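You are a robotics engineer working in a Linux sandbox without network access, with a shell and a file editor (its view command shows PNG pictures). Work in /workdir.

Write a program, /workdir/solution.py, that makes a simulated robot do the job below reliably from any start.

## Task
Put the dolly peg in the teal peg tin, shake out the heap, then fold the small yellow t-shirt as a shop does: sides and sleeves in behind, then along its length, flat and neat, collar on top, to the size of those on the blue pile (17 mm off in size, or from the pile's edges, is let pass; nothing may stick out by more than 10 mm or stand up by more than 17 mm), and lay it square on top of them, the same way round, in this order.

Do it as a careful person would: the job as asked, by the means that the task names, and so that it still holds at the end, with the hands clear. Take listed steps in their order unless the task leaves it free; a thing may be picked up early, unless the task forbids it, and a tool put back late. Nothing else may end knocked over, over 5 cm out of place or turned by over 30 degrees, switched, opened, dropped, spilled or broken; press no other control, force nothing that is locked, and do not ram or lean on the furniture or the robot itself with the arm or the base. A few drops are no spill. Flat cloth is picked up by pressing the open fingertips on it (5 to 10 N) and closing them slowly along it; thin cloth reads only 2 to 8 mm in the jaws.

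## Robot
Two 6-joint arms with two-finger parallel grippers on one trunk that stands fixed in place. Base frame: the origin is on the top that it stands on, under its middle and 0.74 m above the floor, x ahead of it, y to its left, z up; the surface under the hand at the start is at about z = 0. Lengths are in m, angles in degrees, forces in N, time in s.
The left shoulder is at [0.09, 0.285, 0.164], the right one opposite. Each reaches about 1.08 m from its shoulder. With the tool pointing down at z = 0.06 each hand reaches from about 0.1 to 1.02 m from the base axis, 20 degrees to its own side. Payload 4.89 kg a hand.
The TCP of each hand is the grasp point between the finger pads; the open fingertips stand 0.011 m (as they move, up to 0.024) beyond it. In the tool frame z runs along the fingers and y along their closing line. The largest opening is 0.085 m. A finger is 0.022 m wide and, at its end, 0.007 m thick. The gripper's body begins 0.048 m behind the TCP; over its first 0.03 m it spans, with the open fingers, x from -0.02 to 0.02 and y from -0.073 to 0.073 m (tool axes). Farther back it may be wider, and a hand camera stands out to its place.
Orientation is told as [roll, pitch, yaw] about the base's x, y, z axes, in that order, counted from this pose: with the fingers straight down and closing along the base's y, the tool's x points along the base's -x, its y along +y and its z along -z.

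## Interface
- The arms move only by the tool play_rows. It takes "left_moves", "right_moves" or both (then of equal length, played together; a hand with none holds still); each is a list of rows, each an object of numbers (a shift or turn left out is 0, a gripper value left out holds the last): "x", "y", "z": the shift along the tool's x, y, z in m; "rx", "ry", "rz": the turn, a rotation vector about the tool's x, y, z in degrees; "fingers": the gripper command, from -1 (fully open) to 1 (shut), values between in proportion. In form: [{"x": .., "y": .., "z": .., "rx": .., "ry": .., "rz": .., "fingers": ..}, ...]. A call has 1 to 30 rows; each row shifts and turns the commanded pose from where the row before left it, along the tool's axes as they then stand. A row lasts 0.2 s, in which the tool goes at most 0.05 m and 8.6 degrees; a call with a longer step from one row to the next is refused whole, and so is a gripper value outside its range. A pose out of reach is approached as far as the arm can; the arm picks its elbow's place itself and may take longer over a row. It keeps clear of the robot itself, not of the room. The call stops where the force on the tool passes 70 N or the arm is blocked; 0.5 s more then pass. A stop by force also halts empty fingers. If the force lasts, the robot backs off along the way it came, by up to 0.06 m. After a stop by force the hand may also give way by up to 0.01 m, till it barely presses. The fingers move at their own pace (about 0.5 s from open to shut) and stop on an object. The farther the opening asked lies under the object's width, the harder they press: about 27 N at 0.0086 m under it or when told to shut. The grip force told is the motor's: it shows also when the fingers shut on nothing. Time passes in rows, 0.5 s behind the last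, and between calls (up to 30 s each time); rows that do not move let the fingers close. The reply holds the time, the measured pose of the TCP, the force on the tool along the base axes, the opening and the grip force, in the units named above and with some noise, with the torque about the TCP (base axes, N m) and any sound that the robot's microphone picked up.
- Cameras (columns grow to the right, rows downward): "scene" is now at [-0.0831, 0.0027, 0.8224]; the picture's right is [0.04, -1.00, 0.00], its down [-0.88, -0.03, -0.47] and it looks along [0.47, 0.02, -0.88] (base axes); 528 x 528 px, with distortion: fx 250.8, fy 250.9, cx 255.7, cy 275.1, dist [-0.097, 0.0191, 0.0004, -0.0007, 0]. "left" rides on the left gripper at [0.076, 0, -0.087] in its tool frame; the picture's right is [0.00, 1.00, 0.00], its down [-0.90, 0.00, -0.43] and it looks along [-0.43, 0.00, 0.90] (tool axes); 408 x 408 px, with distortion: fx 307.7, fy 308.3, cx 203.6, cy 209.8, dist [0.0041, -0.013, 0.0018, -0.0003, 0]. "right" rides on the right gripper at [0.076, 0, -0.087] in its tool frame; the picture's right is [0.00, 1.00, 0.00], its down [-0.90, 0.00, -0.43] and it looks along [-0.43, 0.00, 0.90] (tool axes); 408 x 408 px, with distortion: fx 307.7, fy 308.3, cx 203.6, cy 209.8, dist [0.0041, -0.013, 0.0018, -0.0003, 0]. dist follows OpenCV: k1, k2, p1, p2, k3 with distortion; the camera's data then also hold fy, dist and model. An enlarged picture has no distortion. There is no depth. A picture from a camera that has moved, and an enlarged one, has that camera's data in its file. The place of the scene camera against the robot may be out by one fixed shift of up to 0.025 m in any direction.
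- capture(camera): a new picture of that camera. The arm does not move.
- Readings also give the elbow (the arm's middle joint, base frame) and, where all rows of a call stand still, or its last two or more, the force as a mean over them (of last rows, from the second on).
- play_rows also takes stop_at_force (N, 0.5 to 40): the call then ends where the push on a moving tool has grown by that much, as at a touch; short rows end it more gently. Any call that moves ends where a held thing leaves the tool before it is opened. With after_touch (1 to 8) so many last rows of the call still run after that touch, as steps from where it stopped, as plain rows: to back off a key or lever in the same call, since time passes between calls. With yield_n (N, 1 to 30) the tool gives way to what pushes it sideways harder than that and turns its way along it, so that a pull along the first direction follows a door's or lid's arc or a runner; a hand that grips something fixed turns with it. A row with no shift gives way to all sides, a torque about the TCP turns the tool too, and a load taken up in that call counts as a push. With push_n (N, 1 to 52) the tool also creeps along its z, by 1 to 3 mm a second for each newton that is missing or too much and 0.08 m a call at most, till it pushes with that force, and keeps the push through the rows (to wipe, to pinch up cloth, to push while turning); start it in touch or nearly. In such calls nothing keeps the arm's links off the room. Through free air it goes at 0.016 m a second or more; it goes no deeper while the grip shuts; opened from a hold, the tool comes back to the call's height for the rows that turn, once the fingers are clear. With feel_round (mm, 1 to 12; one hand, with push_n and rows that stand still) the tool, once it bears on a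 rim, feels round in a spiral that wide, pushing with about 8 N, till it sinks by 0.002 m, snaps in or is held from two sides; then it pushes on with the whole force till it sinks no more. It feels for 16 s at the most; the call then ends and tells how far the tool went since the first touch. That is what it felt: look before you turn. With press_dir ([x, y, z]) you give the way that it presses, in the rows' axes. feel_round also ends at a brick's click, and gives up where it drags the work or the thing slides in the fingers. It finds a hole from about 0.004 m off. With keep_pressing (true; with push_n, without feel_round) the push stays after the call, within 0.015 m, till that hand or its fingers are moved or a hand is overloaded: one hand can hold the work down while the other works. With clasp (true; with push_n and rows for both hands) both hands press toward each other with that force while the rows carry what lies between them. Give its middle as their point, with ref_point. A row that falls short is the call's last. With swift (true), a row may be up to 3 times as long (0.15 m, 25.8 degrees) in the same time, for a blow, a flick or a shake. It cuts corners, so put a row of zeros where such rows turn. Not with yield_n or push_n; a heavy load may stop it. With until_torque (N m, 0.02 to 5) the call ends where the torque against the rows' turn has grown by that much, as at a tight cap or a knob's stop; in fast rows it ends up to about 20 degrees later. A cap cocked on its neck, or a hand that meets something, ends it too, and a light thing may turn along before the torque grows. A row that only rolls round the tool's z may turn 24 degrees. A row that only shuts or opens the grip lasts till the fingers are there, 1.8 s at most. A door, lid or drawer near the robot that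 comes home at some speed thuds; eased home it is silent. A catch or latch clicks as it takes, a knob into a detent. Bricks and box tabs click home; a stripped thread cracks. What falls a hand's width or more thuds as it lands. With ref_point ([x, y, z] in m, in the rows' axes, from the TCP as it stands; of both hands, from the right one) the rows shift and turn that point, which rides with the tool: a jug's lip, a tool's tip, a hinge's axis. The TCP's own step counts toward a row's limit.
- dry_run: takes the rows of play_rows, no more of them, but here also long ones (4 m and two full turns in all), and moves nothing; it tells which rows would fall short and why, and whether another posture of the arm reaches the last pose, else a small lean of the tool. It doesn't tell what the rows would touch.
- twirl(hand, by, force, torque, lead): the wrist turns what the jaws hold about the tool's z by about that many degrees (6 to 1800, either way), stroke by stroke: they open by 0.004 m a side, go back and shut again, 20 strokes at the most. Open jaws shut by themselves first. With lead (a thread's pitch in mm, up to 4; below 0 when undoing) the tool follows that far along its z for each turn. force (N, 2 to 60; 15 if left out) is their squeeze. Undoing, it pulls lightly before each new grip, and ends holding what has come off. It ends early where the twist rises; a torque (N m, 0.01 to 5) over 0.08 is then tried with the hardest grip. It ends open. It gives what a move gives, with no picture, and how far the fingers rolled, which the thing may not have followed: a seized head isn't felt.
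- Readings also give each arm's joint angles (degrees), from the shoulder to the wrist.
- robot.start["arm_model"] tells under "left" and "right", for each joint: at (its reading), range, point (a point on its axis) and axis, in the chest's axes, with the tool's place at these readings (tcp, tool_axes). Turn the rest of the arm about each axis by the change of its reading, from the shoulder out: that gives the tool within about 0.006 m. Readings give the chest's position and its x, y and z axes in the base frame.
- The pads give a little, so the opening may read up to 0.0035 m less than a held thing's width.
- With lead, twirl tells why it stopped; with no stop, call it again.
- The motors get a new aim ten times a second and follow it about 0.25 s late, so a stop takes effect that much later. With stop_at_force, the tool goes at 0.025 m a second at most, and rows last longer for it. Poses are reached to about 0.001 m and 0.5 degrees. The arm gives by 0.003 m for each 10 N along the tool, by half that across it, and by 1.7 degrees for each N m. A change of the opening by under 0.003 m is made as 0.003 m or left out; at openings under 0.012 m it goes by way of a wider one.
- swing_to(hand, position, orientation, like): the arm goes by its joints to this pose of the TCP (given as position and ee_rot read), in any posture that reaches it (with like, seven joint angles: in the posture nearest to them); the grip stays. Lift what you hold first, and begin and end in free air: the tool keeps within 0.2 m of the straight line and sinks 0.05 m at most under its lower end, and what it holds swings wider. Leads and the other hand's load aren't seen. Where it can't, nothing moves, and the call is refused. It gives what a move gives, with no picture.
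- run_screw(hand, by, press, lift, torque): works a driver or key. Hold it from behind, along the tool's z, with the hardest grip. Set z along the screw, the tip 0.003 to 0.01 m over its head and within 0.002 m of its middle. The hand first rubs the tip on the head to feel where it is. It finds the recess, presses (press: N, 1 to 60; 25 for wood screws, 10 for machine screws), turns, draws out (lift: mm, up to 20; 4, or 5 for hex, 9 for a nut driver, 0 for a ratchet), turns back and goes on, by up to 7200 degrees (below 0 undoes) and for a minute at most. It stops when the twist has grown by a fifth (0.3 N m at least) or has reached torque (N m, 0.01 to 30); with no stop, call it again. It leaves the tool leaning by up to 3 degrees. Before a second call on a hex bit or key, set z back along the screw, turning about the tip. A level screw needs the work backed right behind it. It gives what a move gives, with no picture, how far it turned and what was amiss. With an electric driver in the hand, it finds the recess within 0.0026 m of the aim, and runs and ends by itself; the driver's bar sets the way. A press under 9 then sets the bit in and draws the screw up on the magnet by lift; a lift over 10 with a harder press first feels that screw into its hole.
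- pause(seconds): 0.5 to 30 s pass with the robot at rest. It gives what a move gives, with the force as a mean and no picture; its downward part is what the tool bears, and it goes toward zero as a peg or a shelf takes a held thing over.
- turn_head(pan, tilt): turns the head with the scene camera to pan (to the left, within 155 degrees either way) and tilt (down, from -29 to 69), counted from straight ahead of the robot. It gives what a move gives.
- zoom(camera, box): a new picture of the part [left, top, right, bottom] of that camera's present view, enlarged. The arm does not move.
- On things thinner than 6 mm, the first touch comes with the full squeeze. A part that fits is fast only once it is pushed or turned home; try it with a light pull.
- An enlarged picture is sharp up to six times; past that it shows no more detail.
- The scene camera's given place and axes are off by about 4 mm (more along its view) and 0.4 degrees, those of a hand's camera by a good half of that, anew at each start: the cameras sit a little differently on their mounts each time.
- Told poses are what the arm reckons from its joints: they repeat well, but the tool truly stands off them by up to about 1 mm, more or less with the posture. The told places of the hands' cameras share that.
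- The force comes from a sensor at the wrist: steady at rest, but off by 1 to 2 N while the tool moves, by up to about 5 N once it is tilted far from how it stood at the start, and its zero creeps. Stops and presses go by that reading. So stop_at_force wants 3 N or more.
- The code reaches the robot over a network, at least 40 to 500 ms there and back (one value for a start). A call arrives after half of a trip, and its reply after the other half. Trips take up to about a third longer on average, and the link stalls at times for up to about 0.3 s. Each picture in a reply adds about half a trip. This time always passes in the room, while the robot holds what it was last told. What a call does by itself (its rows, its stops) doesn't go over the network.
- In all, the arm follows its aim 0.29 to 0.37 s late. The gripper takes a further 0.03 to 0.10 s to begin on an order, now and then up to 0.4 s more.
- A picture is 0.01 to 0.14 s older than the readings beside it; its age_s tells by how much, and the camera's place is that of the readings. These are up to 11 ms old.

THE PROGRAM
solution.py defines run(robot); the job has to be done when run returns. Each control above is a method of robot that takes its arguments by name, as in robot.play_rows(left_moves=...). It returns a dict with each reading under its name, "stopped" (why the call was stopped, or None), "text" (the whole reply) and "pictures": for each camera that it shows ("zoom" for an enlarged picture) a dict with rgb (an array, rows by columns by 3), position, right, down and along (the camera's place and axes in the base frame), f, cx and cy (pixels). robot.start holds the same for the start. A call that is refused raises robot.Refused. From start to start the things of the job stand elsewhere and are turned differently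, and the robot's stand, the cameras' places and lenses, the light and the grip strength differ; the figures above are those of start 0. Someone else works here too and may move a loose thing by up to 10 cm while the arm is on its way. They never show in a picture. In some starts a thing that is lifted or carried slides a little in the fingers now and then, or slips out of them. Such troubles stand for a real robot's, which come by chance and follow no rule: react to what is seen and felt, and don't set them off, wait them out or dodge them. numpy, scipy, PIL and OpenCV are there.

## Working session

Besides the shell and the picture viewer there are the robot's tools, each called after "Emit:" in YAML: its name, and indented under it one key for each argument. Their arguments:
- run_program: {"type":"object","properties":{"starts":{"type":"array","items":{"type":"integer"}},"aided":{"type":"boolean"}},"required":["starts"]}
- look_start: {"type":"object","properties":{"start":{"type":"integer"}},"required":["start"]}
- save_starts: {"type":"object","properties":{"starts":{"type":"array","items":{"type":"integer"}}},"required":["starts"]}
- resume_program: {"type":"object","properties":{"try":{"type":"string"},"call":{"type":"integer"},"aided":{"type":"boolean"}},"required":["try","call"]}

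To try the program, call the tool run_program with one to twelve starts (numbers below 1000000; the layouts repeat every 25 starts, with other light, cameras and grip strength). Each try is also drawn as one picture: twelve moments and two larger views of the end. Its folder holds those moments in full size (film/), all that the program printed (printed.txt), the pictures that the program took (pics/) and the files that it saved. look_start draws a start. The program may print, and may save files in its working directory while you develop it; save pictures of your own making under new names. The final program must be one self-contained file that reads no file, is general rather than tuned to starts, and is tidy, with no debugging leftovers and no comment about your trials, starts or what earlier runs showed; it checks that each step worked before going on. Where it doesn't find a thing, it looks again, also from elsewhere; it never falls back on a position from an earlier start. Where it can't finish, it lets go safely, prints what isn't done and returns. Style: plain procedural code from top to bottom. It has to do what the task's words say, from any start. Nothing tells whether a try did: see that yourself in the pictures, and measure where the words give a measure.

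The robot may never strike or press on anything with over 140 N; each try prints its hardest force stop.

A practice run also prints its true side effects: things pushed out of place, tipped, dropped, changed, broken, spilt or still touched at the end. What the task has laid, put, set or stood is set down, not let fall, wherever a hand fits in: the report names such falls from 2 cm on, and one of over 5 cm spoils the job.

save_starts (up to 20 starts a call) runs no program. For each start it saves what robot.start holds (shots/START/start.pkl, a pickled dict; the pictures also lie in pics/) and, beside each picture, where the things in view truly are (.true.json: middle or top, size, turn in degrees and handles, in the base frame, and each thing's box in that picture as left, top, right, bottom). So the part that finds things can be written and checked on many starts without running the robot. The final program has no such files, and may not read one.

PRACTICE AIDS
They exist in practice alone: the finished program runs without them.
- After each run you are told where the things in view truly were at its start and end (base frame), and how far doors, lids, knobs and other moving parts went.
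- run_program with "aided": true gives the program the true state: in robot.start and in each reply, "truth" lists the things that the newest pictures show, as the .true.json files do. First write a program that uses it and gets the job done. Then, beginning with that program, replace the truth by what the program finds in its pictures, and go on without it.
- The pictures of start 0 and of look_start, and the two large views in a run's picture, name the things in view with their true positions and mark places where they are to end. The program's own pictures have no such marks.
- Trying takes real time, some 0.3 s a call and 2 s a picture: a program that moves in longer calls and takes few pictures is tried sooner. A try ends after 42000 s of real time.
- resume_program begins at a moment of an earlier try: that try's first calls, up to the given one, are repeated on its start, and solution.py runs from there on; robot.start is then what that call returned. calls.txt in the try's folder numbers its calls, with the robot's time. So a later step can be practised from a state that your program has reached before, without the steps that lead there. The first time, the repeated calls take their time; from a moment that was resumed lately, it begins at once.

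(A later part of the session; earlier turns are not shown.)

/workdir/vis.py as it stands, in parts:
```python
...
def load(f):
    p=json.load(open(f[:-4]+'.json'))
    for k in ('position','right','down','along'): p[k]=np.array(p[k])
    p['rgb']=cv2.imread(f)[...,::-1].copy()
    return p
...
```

```bash
cd /workdir && python3 tmp/tr.py 029 packet,end,enda,endb | cut -c1-190
```

```text
2 packet neck [8, 10, 2] corners [[-97, 18, 7], [95, 22, 7], [-88, 227, 4], [90, 225, 11]] hem [[-37, 55, 19], [37, 37, 7]] top 41 ctr [-2, 131, 12]
3 packet neck [3, 10, 2] corners [[-88, 15, 4], [98, 23, 8], [-85, 229, 11], [89, 222, 15]] hem [[-33, 70, 24], [34, 44, 13]] top 44 ctr [1, 131, 12]
3 end neck [-8, 6, 8] corners [[-97, 16, 25], [81, 6, 36], [-94, 186, 15], [93, 195, 13]] hem [[-36, 23, 13], [31, 20, 5]] top 39 ctr [-1, 107, 15]
3 enda neck [-9, 5, 7] corners [[-99, 14, 18], [84, 5, 24], [-94, 187, 12], [93, 197, 10]] hem [[-36, 23, 14], [31, 21, 4]] top 37 ctr [-1, 107, 13]
3 endb neck [-8, 4, 8] corners [[-99, 14, 17], [84, 5, 24], [-93, 188, 12], [93, 197, 10]] hem [[-34, 24, 14], [31, 21, 4]] top 33 ctr [-2, 107, 12]
4 packet neck [-4, 8, 2] corners [[-83, 9, 4], [94, 22, 7], [-90, 228, 21], [94, 225, 20]] hem [[-36, 39, 11], [33, 38, 12]] top 33 ctr [2, 131, 11]
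5 packet neck [-8, 9, 2] corners [[-91, 13, 9], [89, 22, 7], [-89, 226, 26], [91, 225, 9]] hem [[-38, 36, 10], [20, 32, 7]] top 39 ctr [0, 128, 11]
5 end neck [13, 14, 15] corners [[-80, 0, 6], [89, 24, 33], [-94, 201, 12], [87, 196, 18]] hem [[-16, 3, 16], [36, 26, 18]] top 40 ctr [-1, 113, 14]
5 endb neck [14, -41, -41] corners [[-90, -82, -18], [-89, 59, 18], [84, -80, 1], [88, 51, 12]] hem [[-18, -39, -40], [33, -35, -40]] top 29 ctr [0, -21, -6]
5 enda neck [14, -41, -41] corners [[-90, -82, -18], [-89, 61, 14], [84, -80, 1], [89, 52, 9]] hem [[-18, -39, -40], [33, -35, -40]] top 27 ctr [0, -21, -6]
6 packet neck [7, 11, 2] corners [[-97, 23, 12], [93, 21, 5], [-87, 220, 18], [93, 221, 25]] hem [[-7, 40, 16], [47, 42, 17]] top 44 ctr [4, 130, 13]
6 end neck [-13, 11, 11] corners [[-98, 20, 18], [88, 13, 20], [-97, 184, 28], [86, 206, 24]] hem [[-48, 17, 10], [2, 17, 5]] top 42 ctr [-5, 113, 15]
6 enda neck [-14, 11, 11] corners [[-101, 25, 12], [89, 12, 15], [-88, 197, 18], [85, 207, 18]] hem [[-49, 17, 9], [2, 17, 5]] top 39 ctr [-5, 113, 13]
6 endb neck [-13, 11, 9] corners [[-101, 24, 11], [89, 12, 14], [-97, 193, 5], [84, 207, 20]] hem [[-48, 16, 9], [2, 17, 5]] top 32 ctr [-5, 113, 12]
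7 packet neck [-1, 11, 2] corners [[-89, 16, 8], [86, 21, 5], [-89, 220, 22], [88, 217, 44]] hem [[-22, 37, 14], [45, 42, 10]] top 45 ctr [0, 131, 13]
7 end neck [-1, 4, 9] corners [[-83, 21, 19], [87, 5, 5], [-86, 192, 20], [100, 191, 6]] hem [[-43, 24, 10], [21, 13, 15]] top 45 ctr [3, 111, 15]
7 endb neck [-1, 4, 10] corners [[-86, 22, 1], [89, 5, 2], [-86, 196, 15], [95, 203, 17]] hem [[-43, 24, 9], [21, 13, 15]] top 33 ctr [3, 112, 12]
7 endb neck [-1, 4, 9] corners [[-88, 23, 23], [89, 5, 2], [-86, 199, 12], [95, 203, 17]] hem [[-44, 25, 9], [21, 13, 15]] top 31 ctr [3, 113, 12]
8 packet neck [3, 4, 2] corners [[-96, 14, 6], [92, 27, 12], [-93, 224, 9], [85, 227, 21]] hem [[-17, 50, 23], [36, 40, 14]] top 42 ctr [1, 129, 12]
8 end neck [2, 28, 31] corners [[-88, 24, 22], [91, 21, 33], [-93, 177, 10], [90, 187, 19]] hem [[-36, 22, 15], [11, 34, 16]] top 52 ctr [-3, 110, 19]
8 endb neck [11, -49, -41] corners [[-98, 17, 11], [-88, -78, -28], [82, -61, -41], [91, 25, 15]] hem [[-29, -48, -36], [4, -31, -41]] top 33 ctr [-5, -32, -4]
9 packet neck [6, 14, 2] corners [[-91, 22, 11], [99, 23, 10], [-86, 227, 13], [93, 225, 21]] hem [[-14, 36, 20], [37, 41, 8]] top 36 ctr [3, 130, 12]
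9 end neck [-4, 12, 12] corners [[-95, 24, 18], [89, 21, 7], [-88, 190, 18], [84, 200, 15]] hem [[-38, 28, 9], [12, 21, 6]] top 45 ctr [-3, 115, 16]
9 enda neck [-3, 13, 10] corners [[-95, 24, 17], [89, 21, 4], [-89, 192, 11], [85, 204, 8]] hem [[-38, 28, 9], [12, 21, 6]] top 40 ctr [-3, 116, 15]
9 endb neck [-3, 13, 9] corners [[-95, 25, 16], [90, 22, 4], [-89, 194, 12], [84, 204, 9]] hem [[-38, 28, 9], [12, 21, 6]] top 35 ctr [-3, 116, 13]
10 packet neck [-1, 8, 2] corners [[-90, 13, 3], [96, 21, 7], [-84, 226, 14], [90, 225, 12]] hem [[-30, 47, 21], [35, 45, 18]] top 37 ctr [2, 128, 12]
10 end neck [5, 23, 24] corners [[-86, 21, 2], [82, 20, 19], [-84, 199, 7], [90, 197, 11]] hem [[-35, 29, 22], [30, 22, 25]] top 55 ctr [0, 109, 16]
10 endb neck [2, 18, 14] corners [[-90, 22, 0], [83, 16, 27], [-91, 194, 8], [90, 197, 10]] hem [[-36, 29, 19], [29, 20, 18]] top 43 ctr [0, 109, 13]
10 endb neck [1, 17, 12] corners [[-90, 21, 0], [83, 13, 21], [-91, 194, 8], [90, 197, 10]] hem [[-37, 29, 18], [28, 19, 16]] top 39 ctr [0, 109, 13]
11 packet neck [4, 6, 2] corners [[-90, 14, 11], [91, 15, 4], [-90, 230, 15], [92, 219, 26]] hem [[-14, 45, 12], [34, 46, 16]] top 39 ctr [1, 130, 12]
11 end neck [-2, -4, -1] corners [[-86, 6, 19], [88, -2, 10], [-83, 187, 16], [94, 204, 28]] hem [[-40, 14, 10], [17, 23, 10]] top 47 ctr [4, 106, 15]
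11 endb neck [9, -41, -40] corners [[-94, 18, 5], [-79, -79, -26], [82, 74, 8], [96, -56, -39]] hem [[-37, -25, -40], [25, -34, -41]] top 45 ctr [3, -14, 0]
11 enda neck [9, -41, -40] corners [[-94, 19, 5], [-79, -79, -26], [82, 74, 5], [96, -56, -39]] hem [[-37, -25, -40], [25, -34, -41]] top 41 ctr [3, -13, 0]
12 packet neck [-4, 9, 2] corners [[-89, 16, 7], [92, 21, 9], [-92, 228, 18], [84, 230, 9]] hem [[-46, 46, 16], [8, 40, 15]] top 38 ctr [-2, 132, 12]
12 end neck [-4, 9, 11] corners [[-93, 25, 12], [83, 15, 27], [-84, 201, 24], [87, 195, 19]] hem [[-12, 19, 6], [40, 29, 11]] top 43 ctr [-1, 114, 16]
12 enda neck [-5, 10, 8] corners [[-96, 28, 7], [84, 16, 21], [-84, 202, 17], [93, 191, 14]] hem [[-11, 20, 6], [41, 30, 10]] top 40 ctr [-1, 115, 15]
12 endb neck [-4, 11, 9] corners [[-89, 22, 3], [87, 18, 20], [-85, 203, 17], [93, 192, 12]] hem [[-11, 19, 6], [42, 30, 11]] top 35 ctr [-1, 116, 13]
```

```bash
cd /workdir && python3 vm.py 029 'z.*(packet|end|endH)\.png|z.*endb\.png' 0.98 3 6 7 9 12 10 | cat; cp tmp/a.png tmp/b.png; ls runs/029_start7/film; tail -12 runs/029_start2/log.txt | cut -c1-250
```

```text
(2352, 1963, 3)
00_0s.png
01_17s.png
02_48s.png
03_68s.png
04_97s.png
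05_124s.png
06_153s.png
07_193s.png
08_231s.png
09_271s.png
10_341s.png
11_389s.png
across [-0.076  0.075] level 0.064 length 0.229
   clear [np.float64(0.049), np.float64(0.158)]
   dry: every row is in reach
splay 3 heel 10
  t=310.4 l [0.3838, 0.1966, 0.0358] [10, -13, -144] w=0.0545 F=[-1.4, 0.5, -0.4] r [0.2634, 0.0982, 0.0321] [-10, 7, 37] w=0.0545 F=[1.2, 0.0, 0.2] 
  t=313.6 l [0.4039, 0.1707, 0.0295] [10, -13, -144] w=0.0080 F=[-1.0, 0.4, 8.1] r [0.28, 0.0772, 0.0321] [-10, 6, 37] w=0.0085 F=[0.9, 1.3, 9.4] 
  t=314.6 l [0.4027, 0.1752, 0.0335] [10, -13, -144] w=0.0071 F=[-1.7, -0.9, 0.2] r [0.279, 0.0769, 0.0342] [-10, 6, 37] w=0.0080 F=[1.9, 1.0, 4.8] 
GRIP 0 0.0045 [('left', np.float64(0.054), 0.0071), ('right', np.float64(0.054), 0.008)]
  t=318.5 l [0.3379, -0.1206, 0.2981] [0, -13, -93] w=0.0064 F=[-1.4, -0.2, -1.0] r [0.3233, -0.2774, 0.2965] [0, 7, 87] w=0.0069 F=[0.6, 1.0, -0.2] 
   TRUTH {'centre': [0.334, -0.203, 0.197], 'corners': [[0.315, -0.293, 0.179], [0.346, -0.293, 0.133], [0.38, -0.117, 0.139], [0.338, -0.103, 0.276]], 'top_z': 0.296, 'own_corners': [[0.333, -0.164, 0.292], [0.337, -0.237, 0.271], [0.325, -0.163, 0.
FAILED the controller broke the call off; the robot may have moved
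1798460750.5850873
```

View /workdir/tmp/b.png

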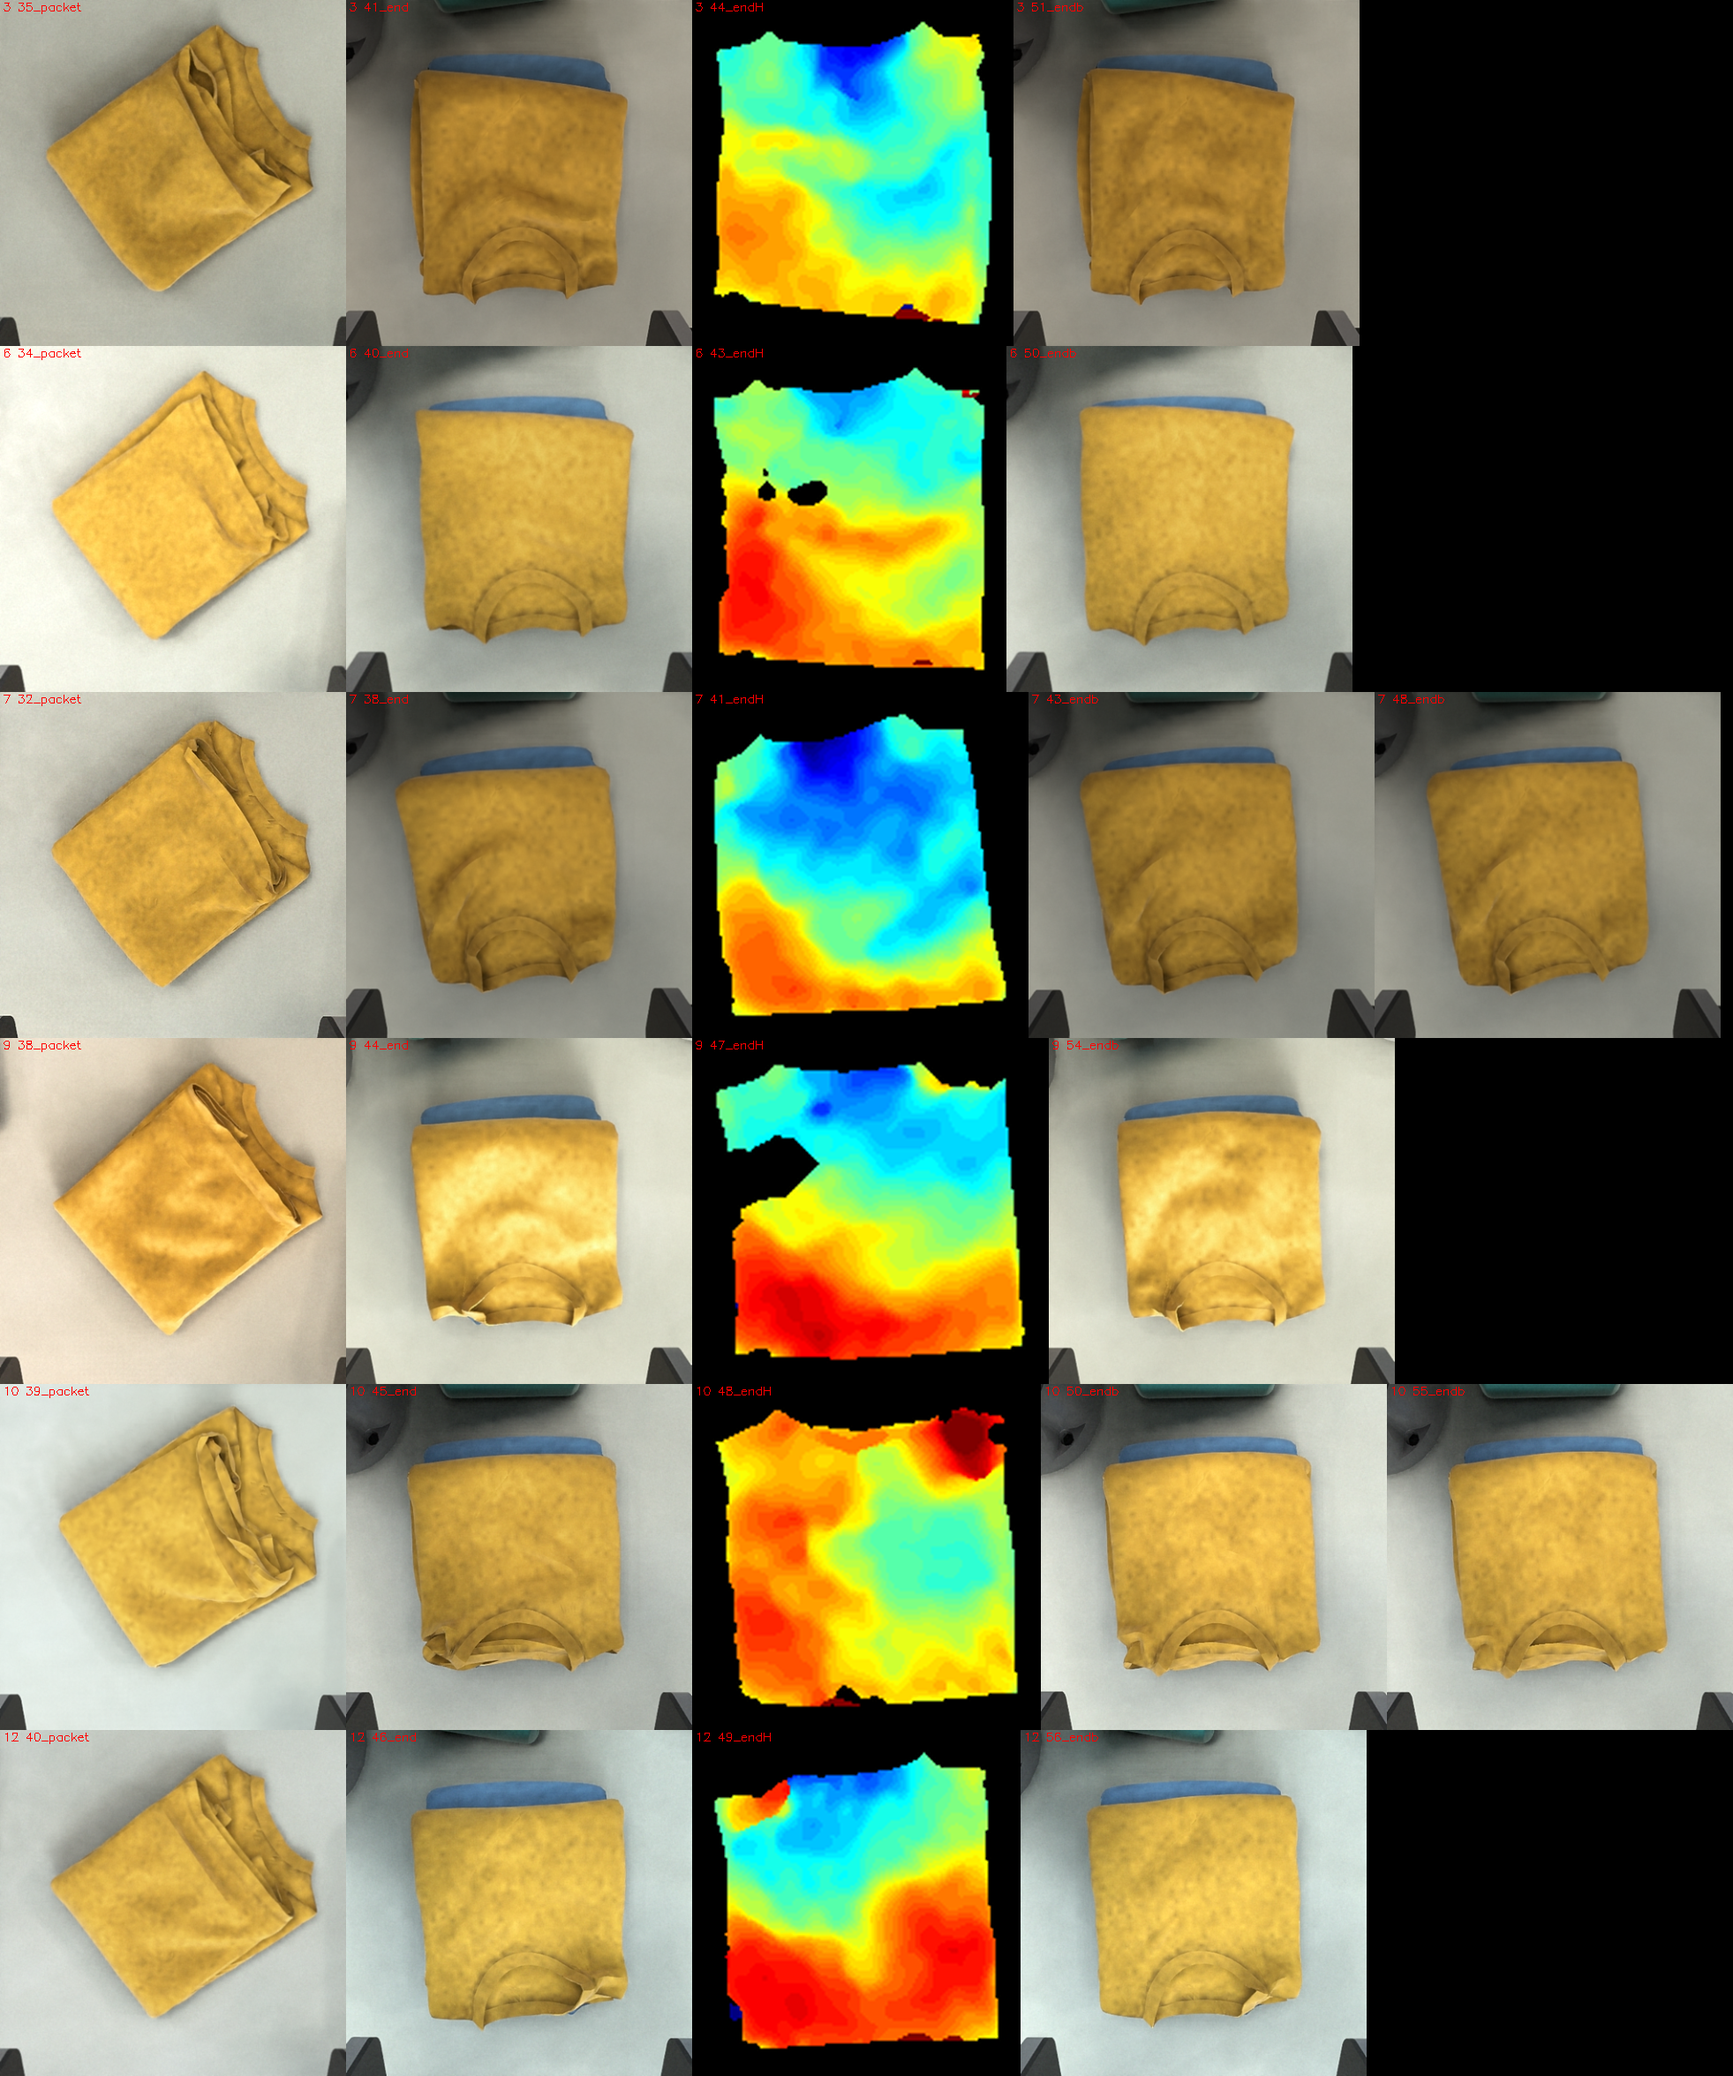

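```bash
cd /workdir && cat > tmp/sl.py <<'E'
import sys,os,glob,pickle,re,ast; os.chdir('/workdir')
import numpy as np
def H(a): return np.array([np.cos(np.radians(a)),np.sin(np.radians(a))])
def show(t,o,c,z0):
    F=np.array([H(c-90),-H(c)]); f=lambda p:1000*np.r_[(np.array(p[:2])-o)@F.T,p[2]-z0]
    n=f(t['neck'])[1]; cs=sorted(f(p)[1] for p in t['corners'])
    return np.round([f(t['own_corners'][2])[1]-n,f(t['own_corners'][3])[1]-n,np.mean(cs[2:])-n,np.mean([f(p)[1] for p in t['own_corners'][:2]])-n,f(t['centre'])[1]-n,np.mean(cs[:2])-n])
A=[]
for d in sorted(glob.glob(f'runs/{sys.argv[1]}_*')):
    L=open(d+'/log.txt').read(); o={}
    for f in sorted(glob.glob(d+'/d*.pkl')):
        name=f.split('_')[-1][:-4]
        if name not in('strip','packet','end'): continue
        T=pickle.load(open(f,'rb'))['truth']; t=[t for t in T if 'yellow' in t['name']][0]
        if name=='end':
            b=max([t for t in T if 'blue' in t['name']],key=lambda t:t['centre'][2]); c=b['yaw']+90
            o[name]=show(t,np.array(b['centre'][:2])+0.1145*H(c),c,0.042)
        else:
            p=ast.literal_eval(re.findall(r'PROFILE %s (\[[^\]]+\])'%name,L)[-1]); o[name]=show(t,np.array(p[:2]),p[2],0)
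    if 'end' in o: print(d[-7:],o['strip'],o['packet'],o['end']); A.append([o['strip'],o['packet'],o['end']])
print('sleeve sleeve fold hem centre shoulders (from neck)'); print(np.mean(A,0).round())
E
python3 tmp/sl.py 029; python3 tmp/sl.py 027 | tail -4; for k in 2 3 6 7 9; do grep -A9 '^across' runs/029_start$k/log.txt | grep -E 'across|TRUTH' | head -2 | cut -c1-520; grep -A12 '^across' runs/029_start$k/log.txt | grep -A1 GRIP | tail -1 | cut -c1-170; done
```

```text
start10 [ 84.  87. 425. 410. 196.  11.] [ 81.  81. 218.  38. 120.  10.] [ 55.  59. 175.   3.  86.  -2.]
start11 [ 74.  96. 426. 420. 195.   7.] [ 72.  95. 218.  39. 123.   8.] [ 74.  96. 199.  22. 110.   5.]
start12 [ 97.  86. 423. 422. 198.  10.] [ 92.  82. 220.  33. 123.   9.] [ 92.  77. 189.  15. 105.  10.]
_start3 [ 86.  90. 426. 413. 197.   9.] [ 83.  87. 216.  47. 121.   9.] [ 72.  79. 185.  16. 101.   5.]
_start5 [ 89.  88. 418. 425. 196.   6.] [ 86.  86. 216.  25. 119.   8.] [ 88.  83. 185.   0. 100.  -2.]
_start6 [ 67. 103. 421. 415. 194.   8.] [ 67. 102. 209.  30. 118.  11.] [ 64.  98. 184.   5. 102.   5.]
_start7 [ 86. 106. 424. 420. 197.   8.] [ 82.  99. 208.  29. 120.   8.] [ 81. 106. 187.  14. 107.   9.]
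_start8 [ 67. 108. 429. 420. 199.  15.] [ 67. 107. 222.  41. 125.  17.] [ 35.  73. 154.  -0.  81.  -6.]
_start9 [ 74.  89. 418. 416. 192.   8.] [ 74.  88. 212.  25. 116.   9.] [ 78.  82. 183.  12. 103.  11.]
sleeve sleeve fold hem centre shoulders (from neck)
[[ 80.  95. 423. 418. 196.   9.]
 [ 78.  92. 215.  34. 121.  10.]
 [ 71.  84. 182.  10.  99.   4.]]
sleeve sleeve fold hem centre shoulders (from neck)
[[ 86.  92. 421. 419. 196.   9.]
 [ 84.  88. 212.  24. 117.   9.]
 [ 84.  86. 185.   4. 100.   3.]]
across [-0.076  0.075] level 0.064 length 0.229
   TRUTH {'centre': [0.334, -0.203, 0.197], 'corners': [[0.315, -0.293, 0.179], [0.346, -0.293, 0.133], [0.38, -0.117, 0.139], [0.338, -0.103, 0.276]], 'top_z': 0.296, 'own_corners': [[0.333, -0.164, 0.292], [0.337, -0.237, 0.271], [0.325, -0.163, 0.23], [0.329, -0.242, 0.215]], 'lies_open': 0.08, 'neck': [0.313, -0.196, 0.28]}
  t=318.5 l [0.3379, -0.1206, 0.2981] [0, -13, -93] w=0.0064 F=[-1.4, -0.2, -1.0] r [0.3233, -0.2774, 0.2965] [0, 7, 87] w=0.0069 F=[0.6, 1.0, -0.2] 
across [-0.073  0.074] level 0.061 length 0.231
   TRUTH {'centre': [0.346, -0.218, 0.196], 'corners': [[0.324, -0.303, 0.165], [0.346, -0.313, 0.118], [0.387, -0.133, 0.132], [0.333, -0.125, 0.285]], 'top_z': 0.297, 'own_corners': [[0.341, -0.181, 0.285], [0.353, -0.258, 0.272], [0.339, -0.163, 0.232], [0.345, -0.262, 0.226]], 'lies_open': 0.08, 'neck': [0.321, -0.216, 0.282]}
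  t=303.7 l [0.3393, -0.1377, 0.3007] [0, -13, -92] w=0.0073 F=[-0.6, 0.1, -0.7] r [0.3325, -0.2908, 0.3008] [0, 7, 88] w=0.0065 F=[-0.2, 0.7, -0.3] 
across [-0.076  0.073] level 0.063 length 0.229
   TRUTH {'centre': [0.342, -0.2, 0.195], 'corners': [[0.324, -0.286, 0.223], [0.355, -0.292, 0.109], [0.385, -0.117, 0.121], [0.333, -0.109, 0.264]], 'top_z': 0.296, 'own_corners': [[0.331, -0.156, 0.294], [0.34, -0.207, 0.289], [0.332, -0.155, 0.241], [0.341, -0.237, 0.208]], 'lies_open': 0.08, 'neck': [0.316, -0.195, 0.275]}
  t=279.1 l [0.333, -0.121, 0.2964] [0, -13, -89] w=0.0070 F=[0.3, 0.0, -0.6] r [0.3344, -0.2759, 0.2975] [0, 7, 91] w=0.0067 F=[0.7, 0.2, 0.4] 
across [-0.074  0.073] level 0.062 length 0.229
   TRUTH {'centre': [0.339, -0.208, 0.194], 'corners': [[0.32, -0.3, 0.139], [0.367, -0.303, 0.134], [0.381, -0.121, 0.116], [0.323, -0.118, 0.259]], 'top_z': 0.296, 'own_corners': [[0.334, -0.164, 0.284], [0.335, -0.225, 0.292], [0.33, -0.157, 0.226], [0.339, -0.234, 0.206]], 'lies_open': 0.08, 'neck': [0.318, -0.207, 0.274]}
  t=310.2 l [0.3306, -0.1248, 0.2981] [0, -13, -87] w=0.0043 F=[0.1, -0.1, -0.8] r [0.3386, -0.2765, 0.2968] [0, 7, 93] w=0.0086 F=[-0.2, 0.7, -0.8] 
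across [-0.073  0.073] level 0.062 length 0.229
   TRUTH {'centre': [0.342, -0.17, 0.185], 'corners': [[0.328, -0.077, 0.269], [0.339, -0.265, 0.275], [0.379, -0.254, 0.093], [0.377, -0.085, 0.106]], 'top_z': 0.284, 'own_corners': [[0.334, -0.136, 0.278], [0.345, -0.186, 0.28], [0.324, -0.118, 0.219], [0.347, -0.214, 0.211]], 'lies_open': 0.08, 'neck': [0.321, -0.17, 0.271]}
  t=375.6 l [0.3322, -0.0955, 0.2888] [0, -13, -86] w=0.0063 F=[0.4, 0.1, -1.5] r [0.3404, -0.2461, 0.2871] [0, 7, 94] w=0.0063 F=[0.6, 1.0, 0.0] 
```

```bash
cd /workdir && cat runs/029_start2/printed.txt; tail -5 runs/029_start2/calls.txt; python3 - <<'E'
import cv2,numpy as np,glob
fs=['runs/029_start2/film.png']
im=cv2.imread(fs[0]); print(im.shape); cv2.imwrite('tmp/c.png',im[im.shape[0]//2:])
E
```

```text
FAILED the controller broke the call off; the robot may have moved
134 310.4 s play_rows
135 313.6 s play_rows
136 314.6 s play_rows
137 318.5 s play_rows
138 318.6 s zoom
(1000, 1280, 3)
```

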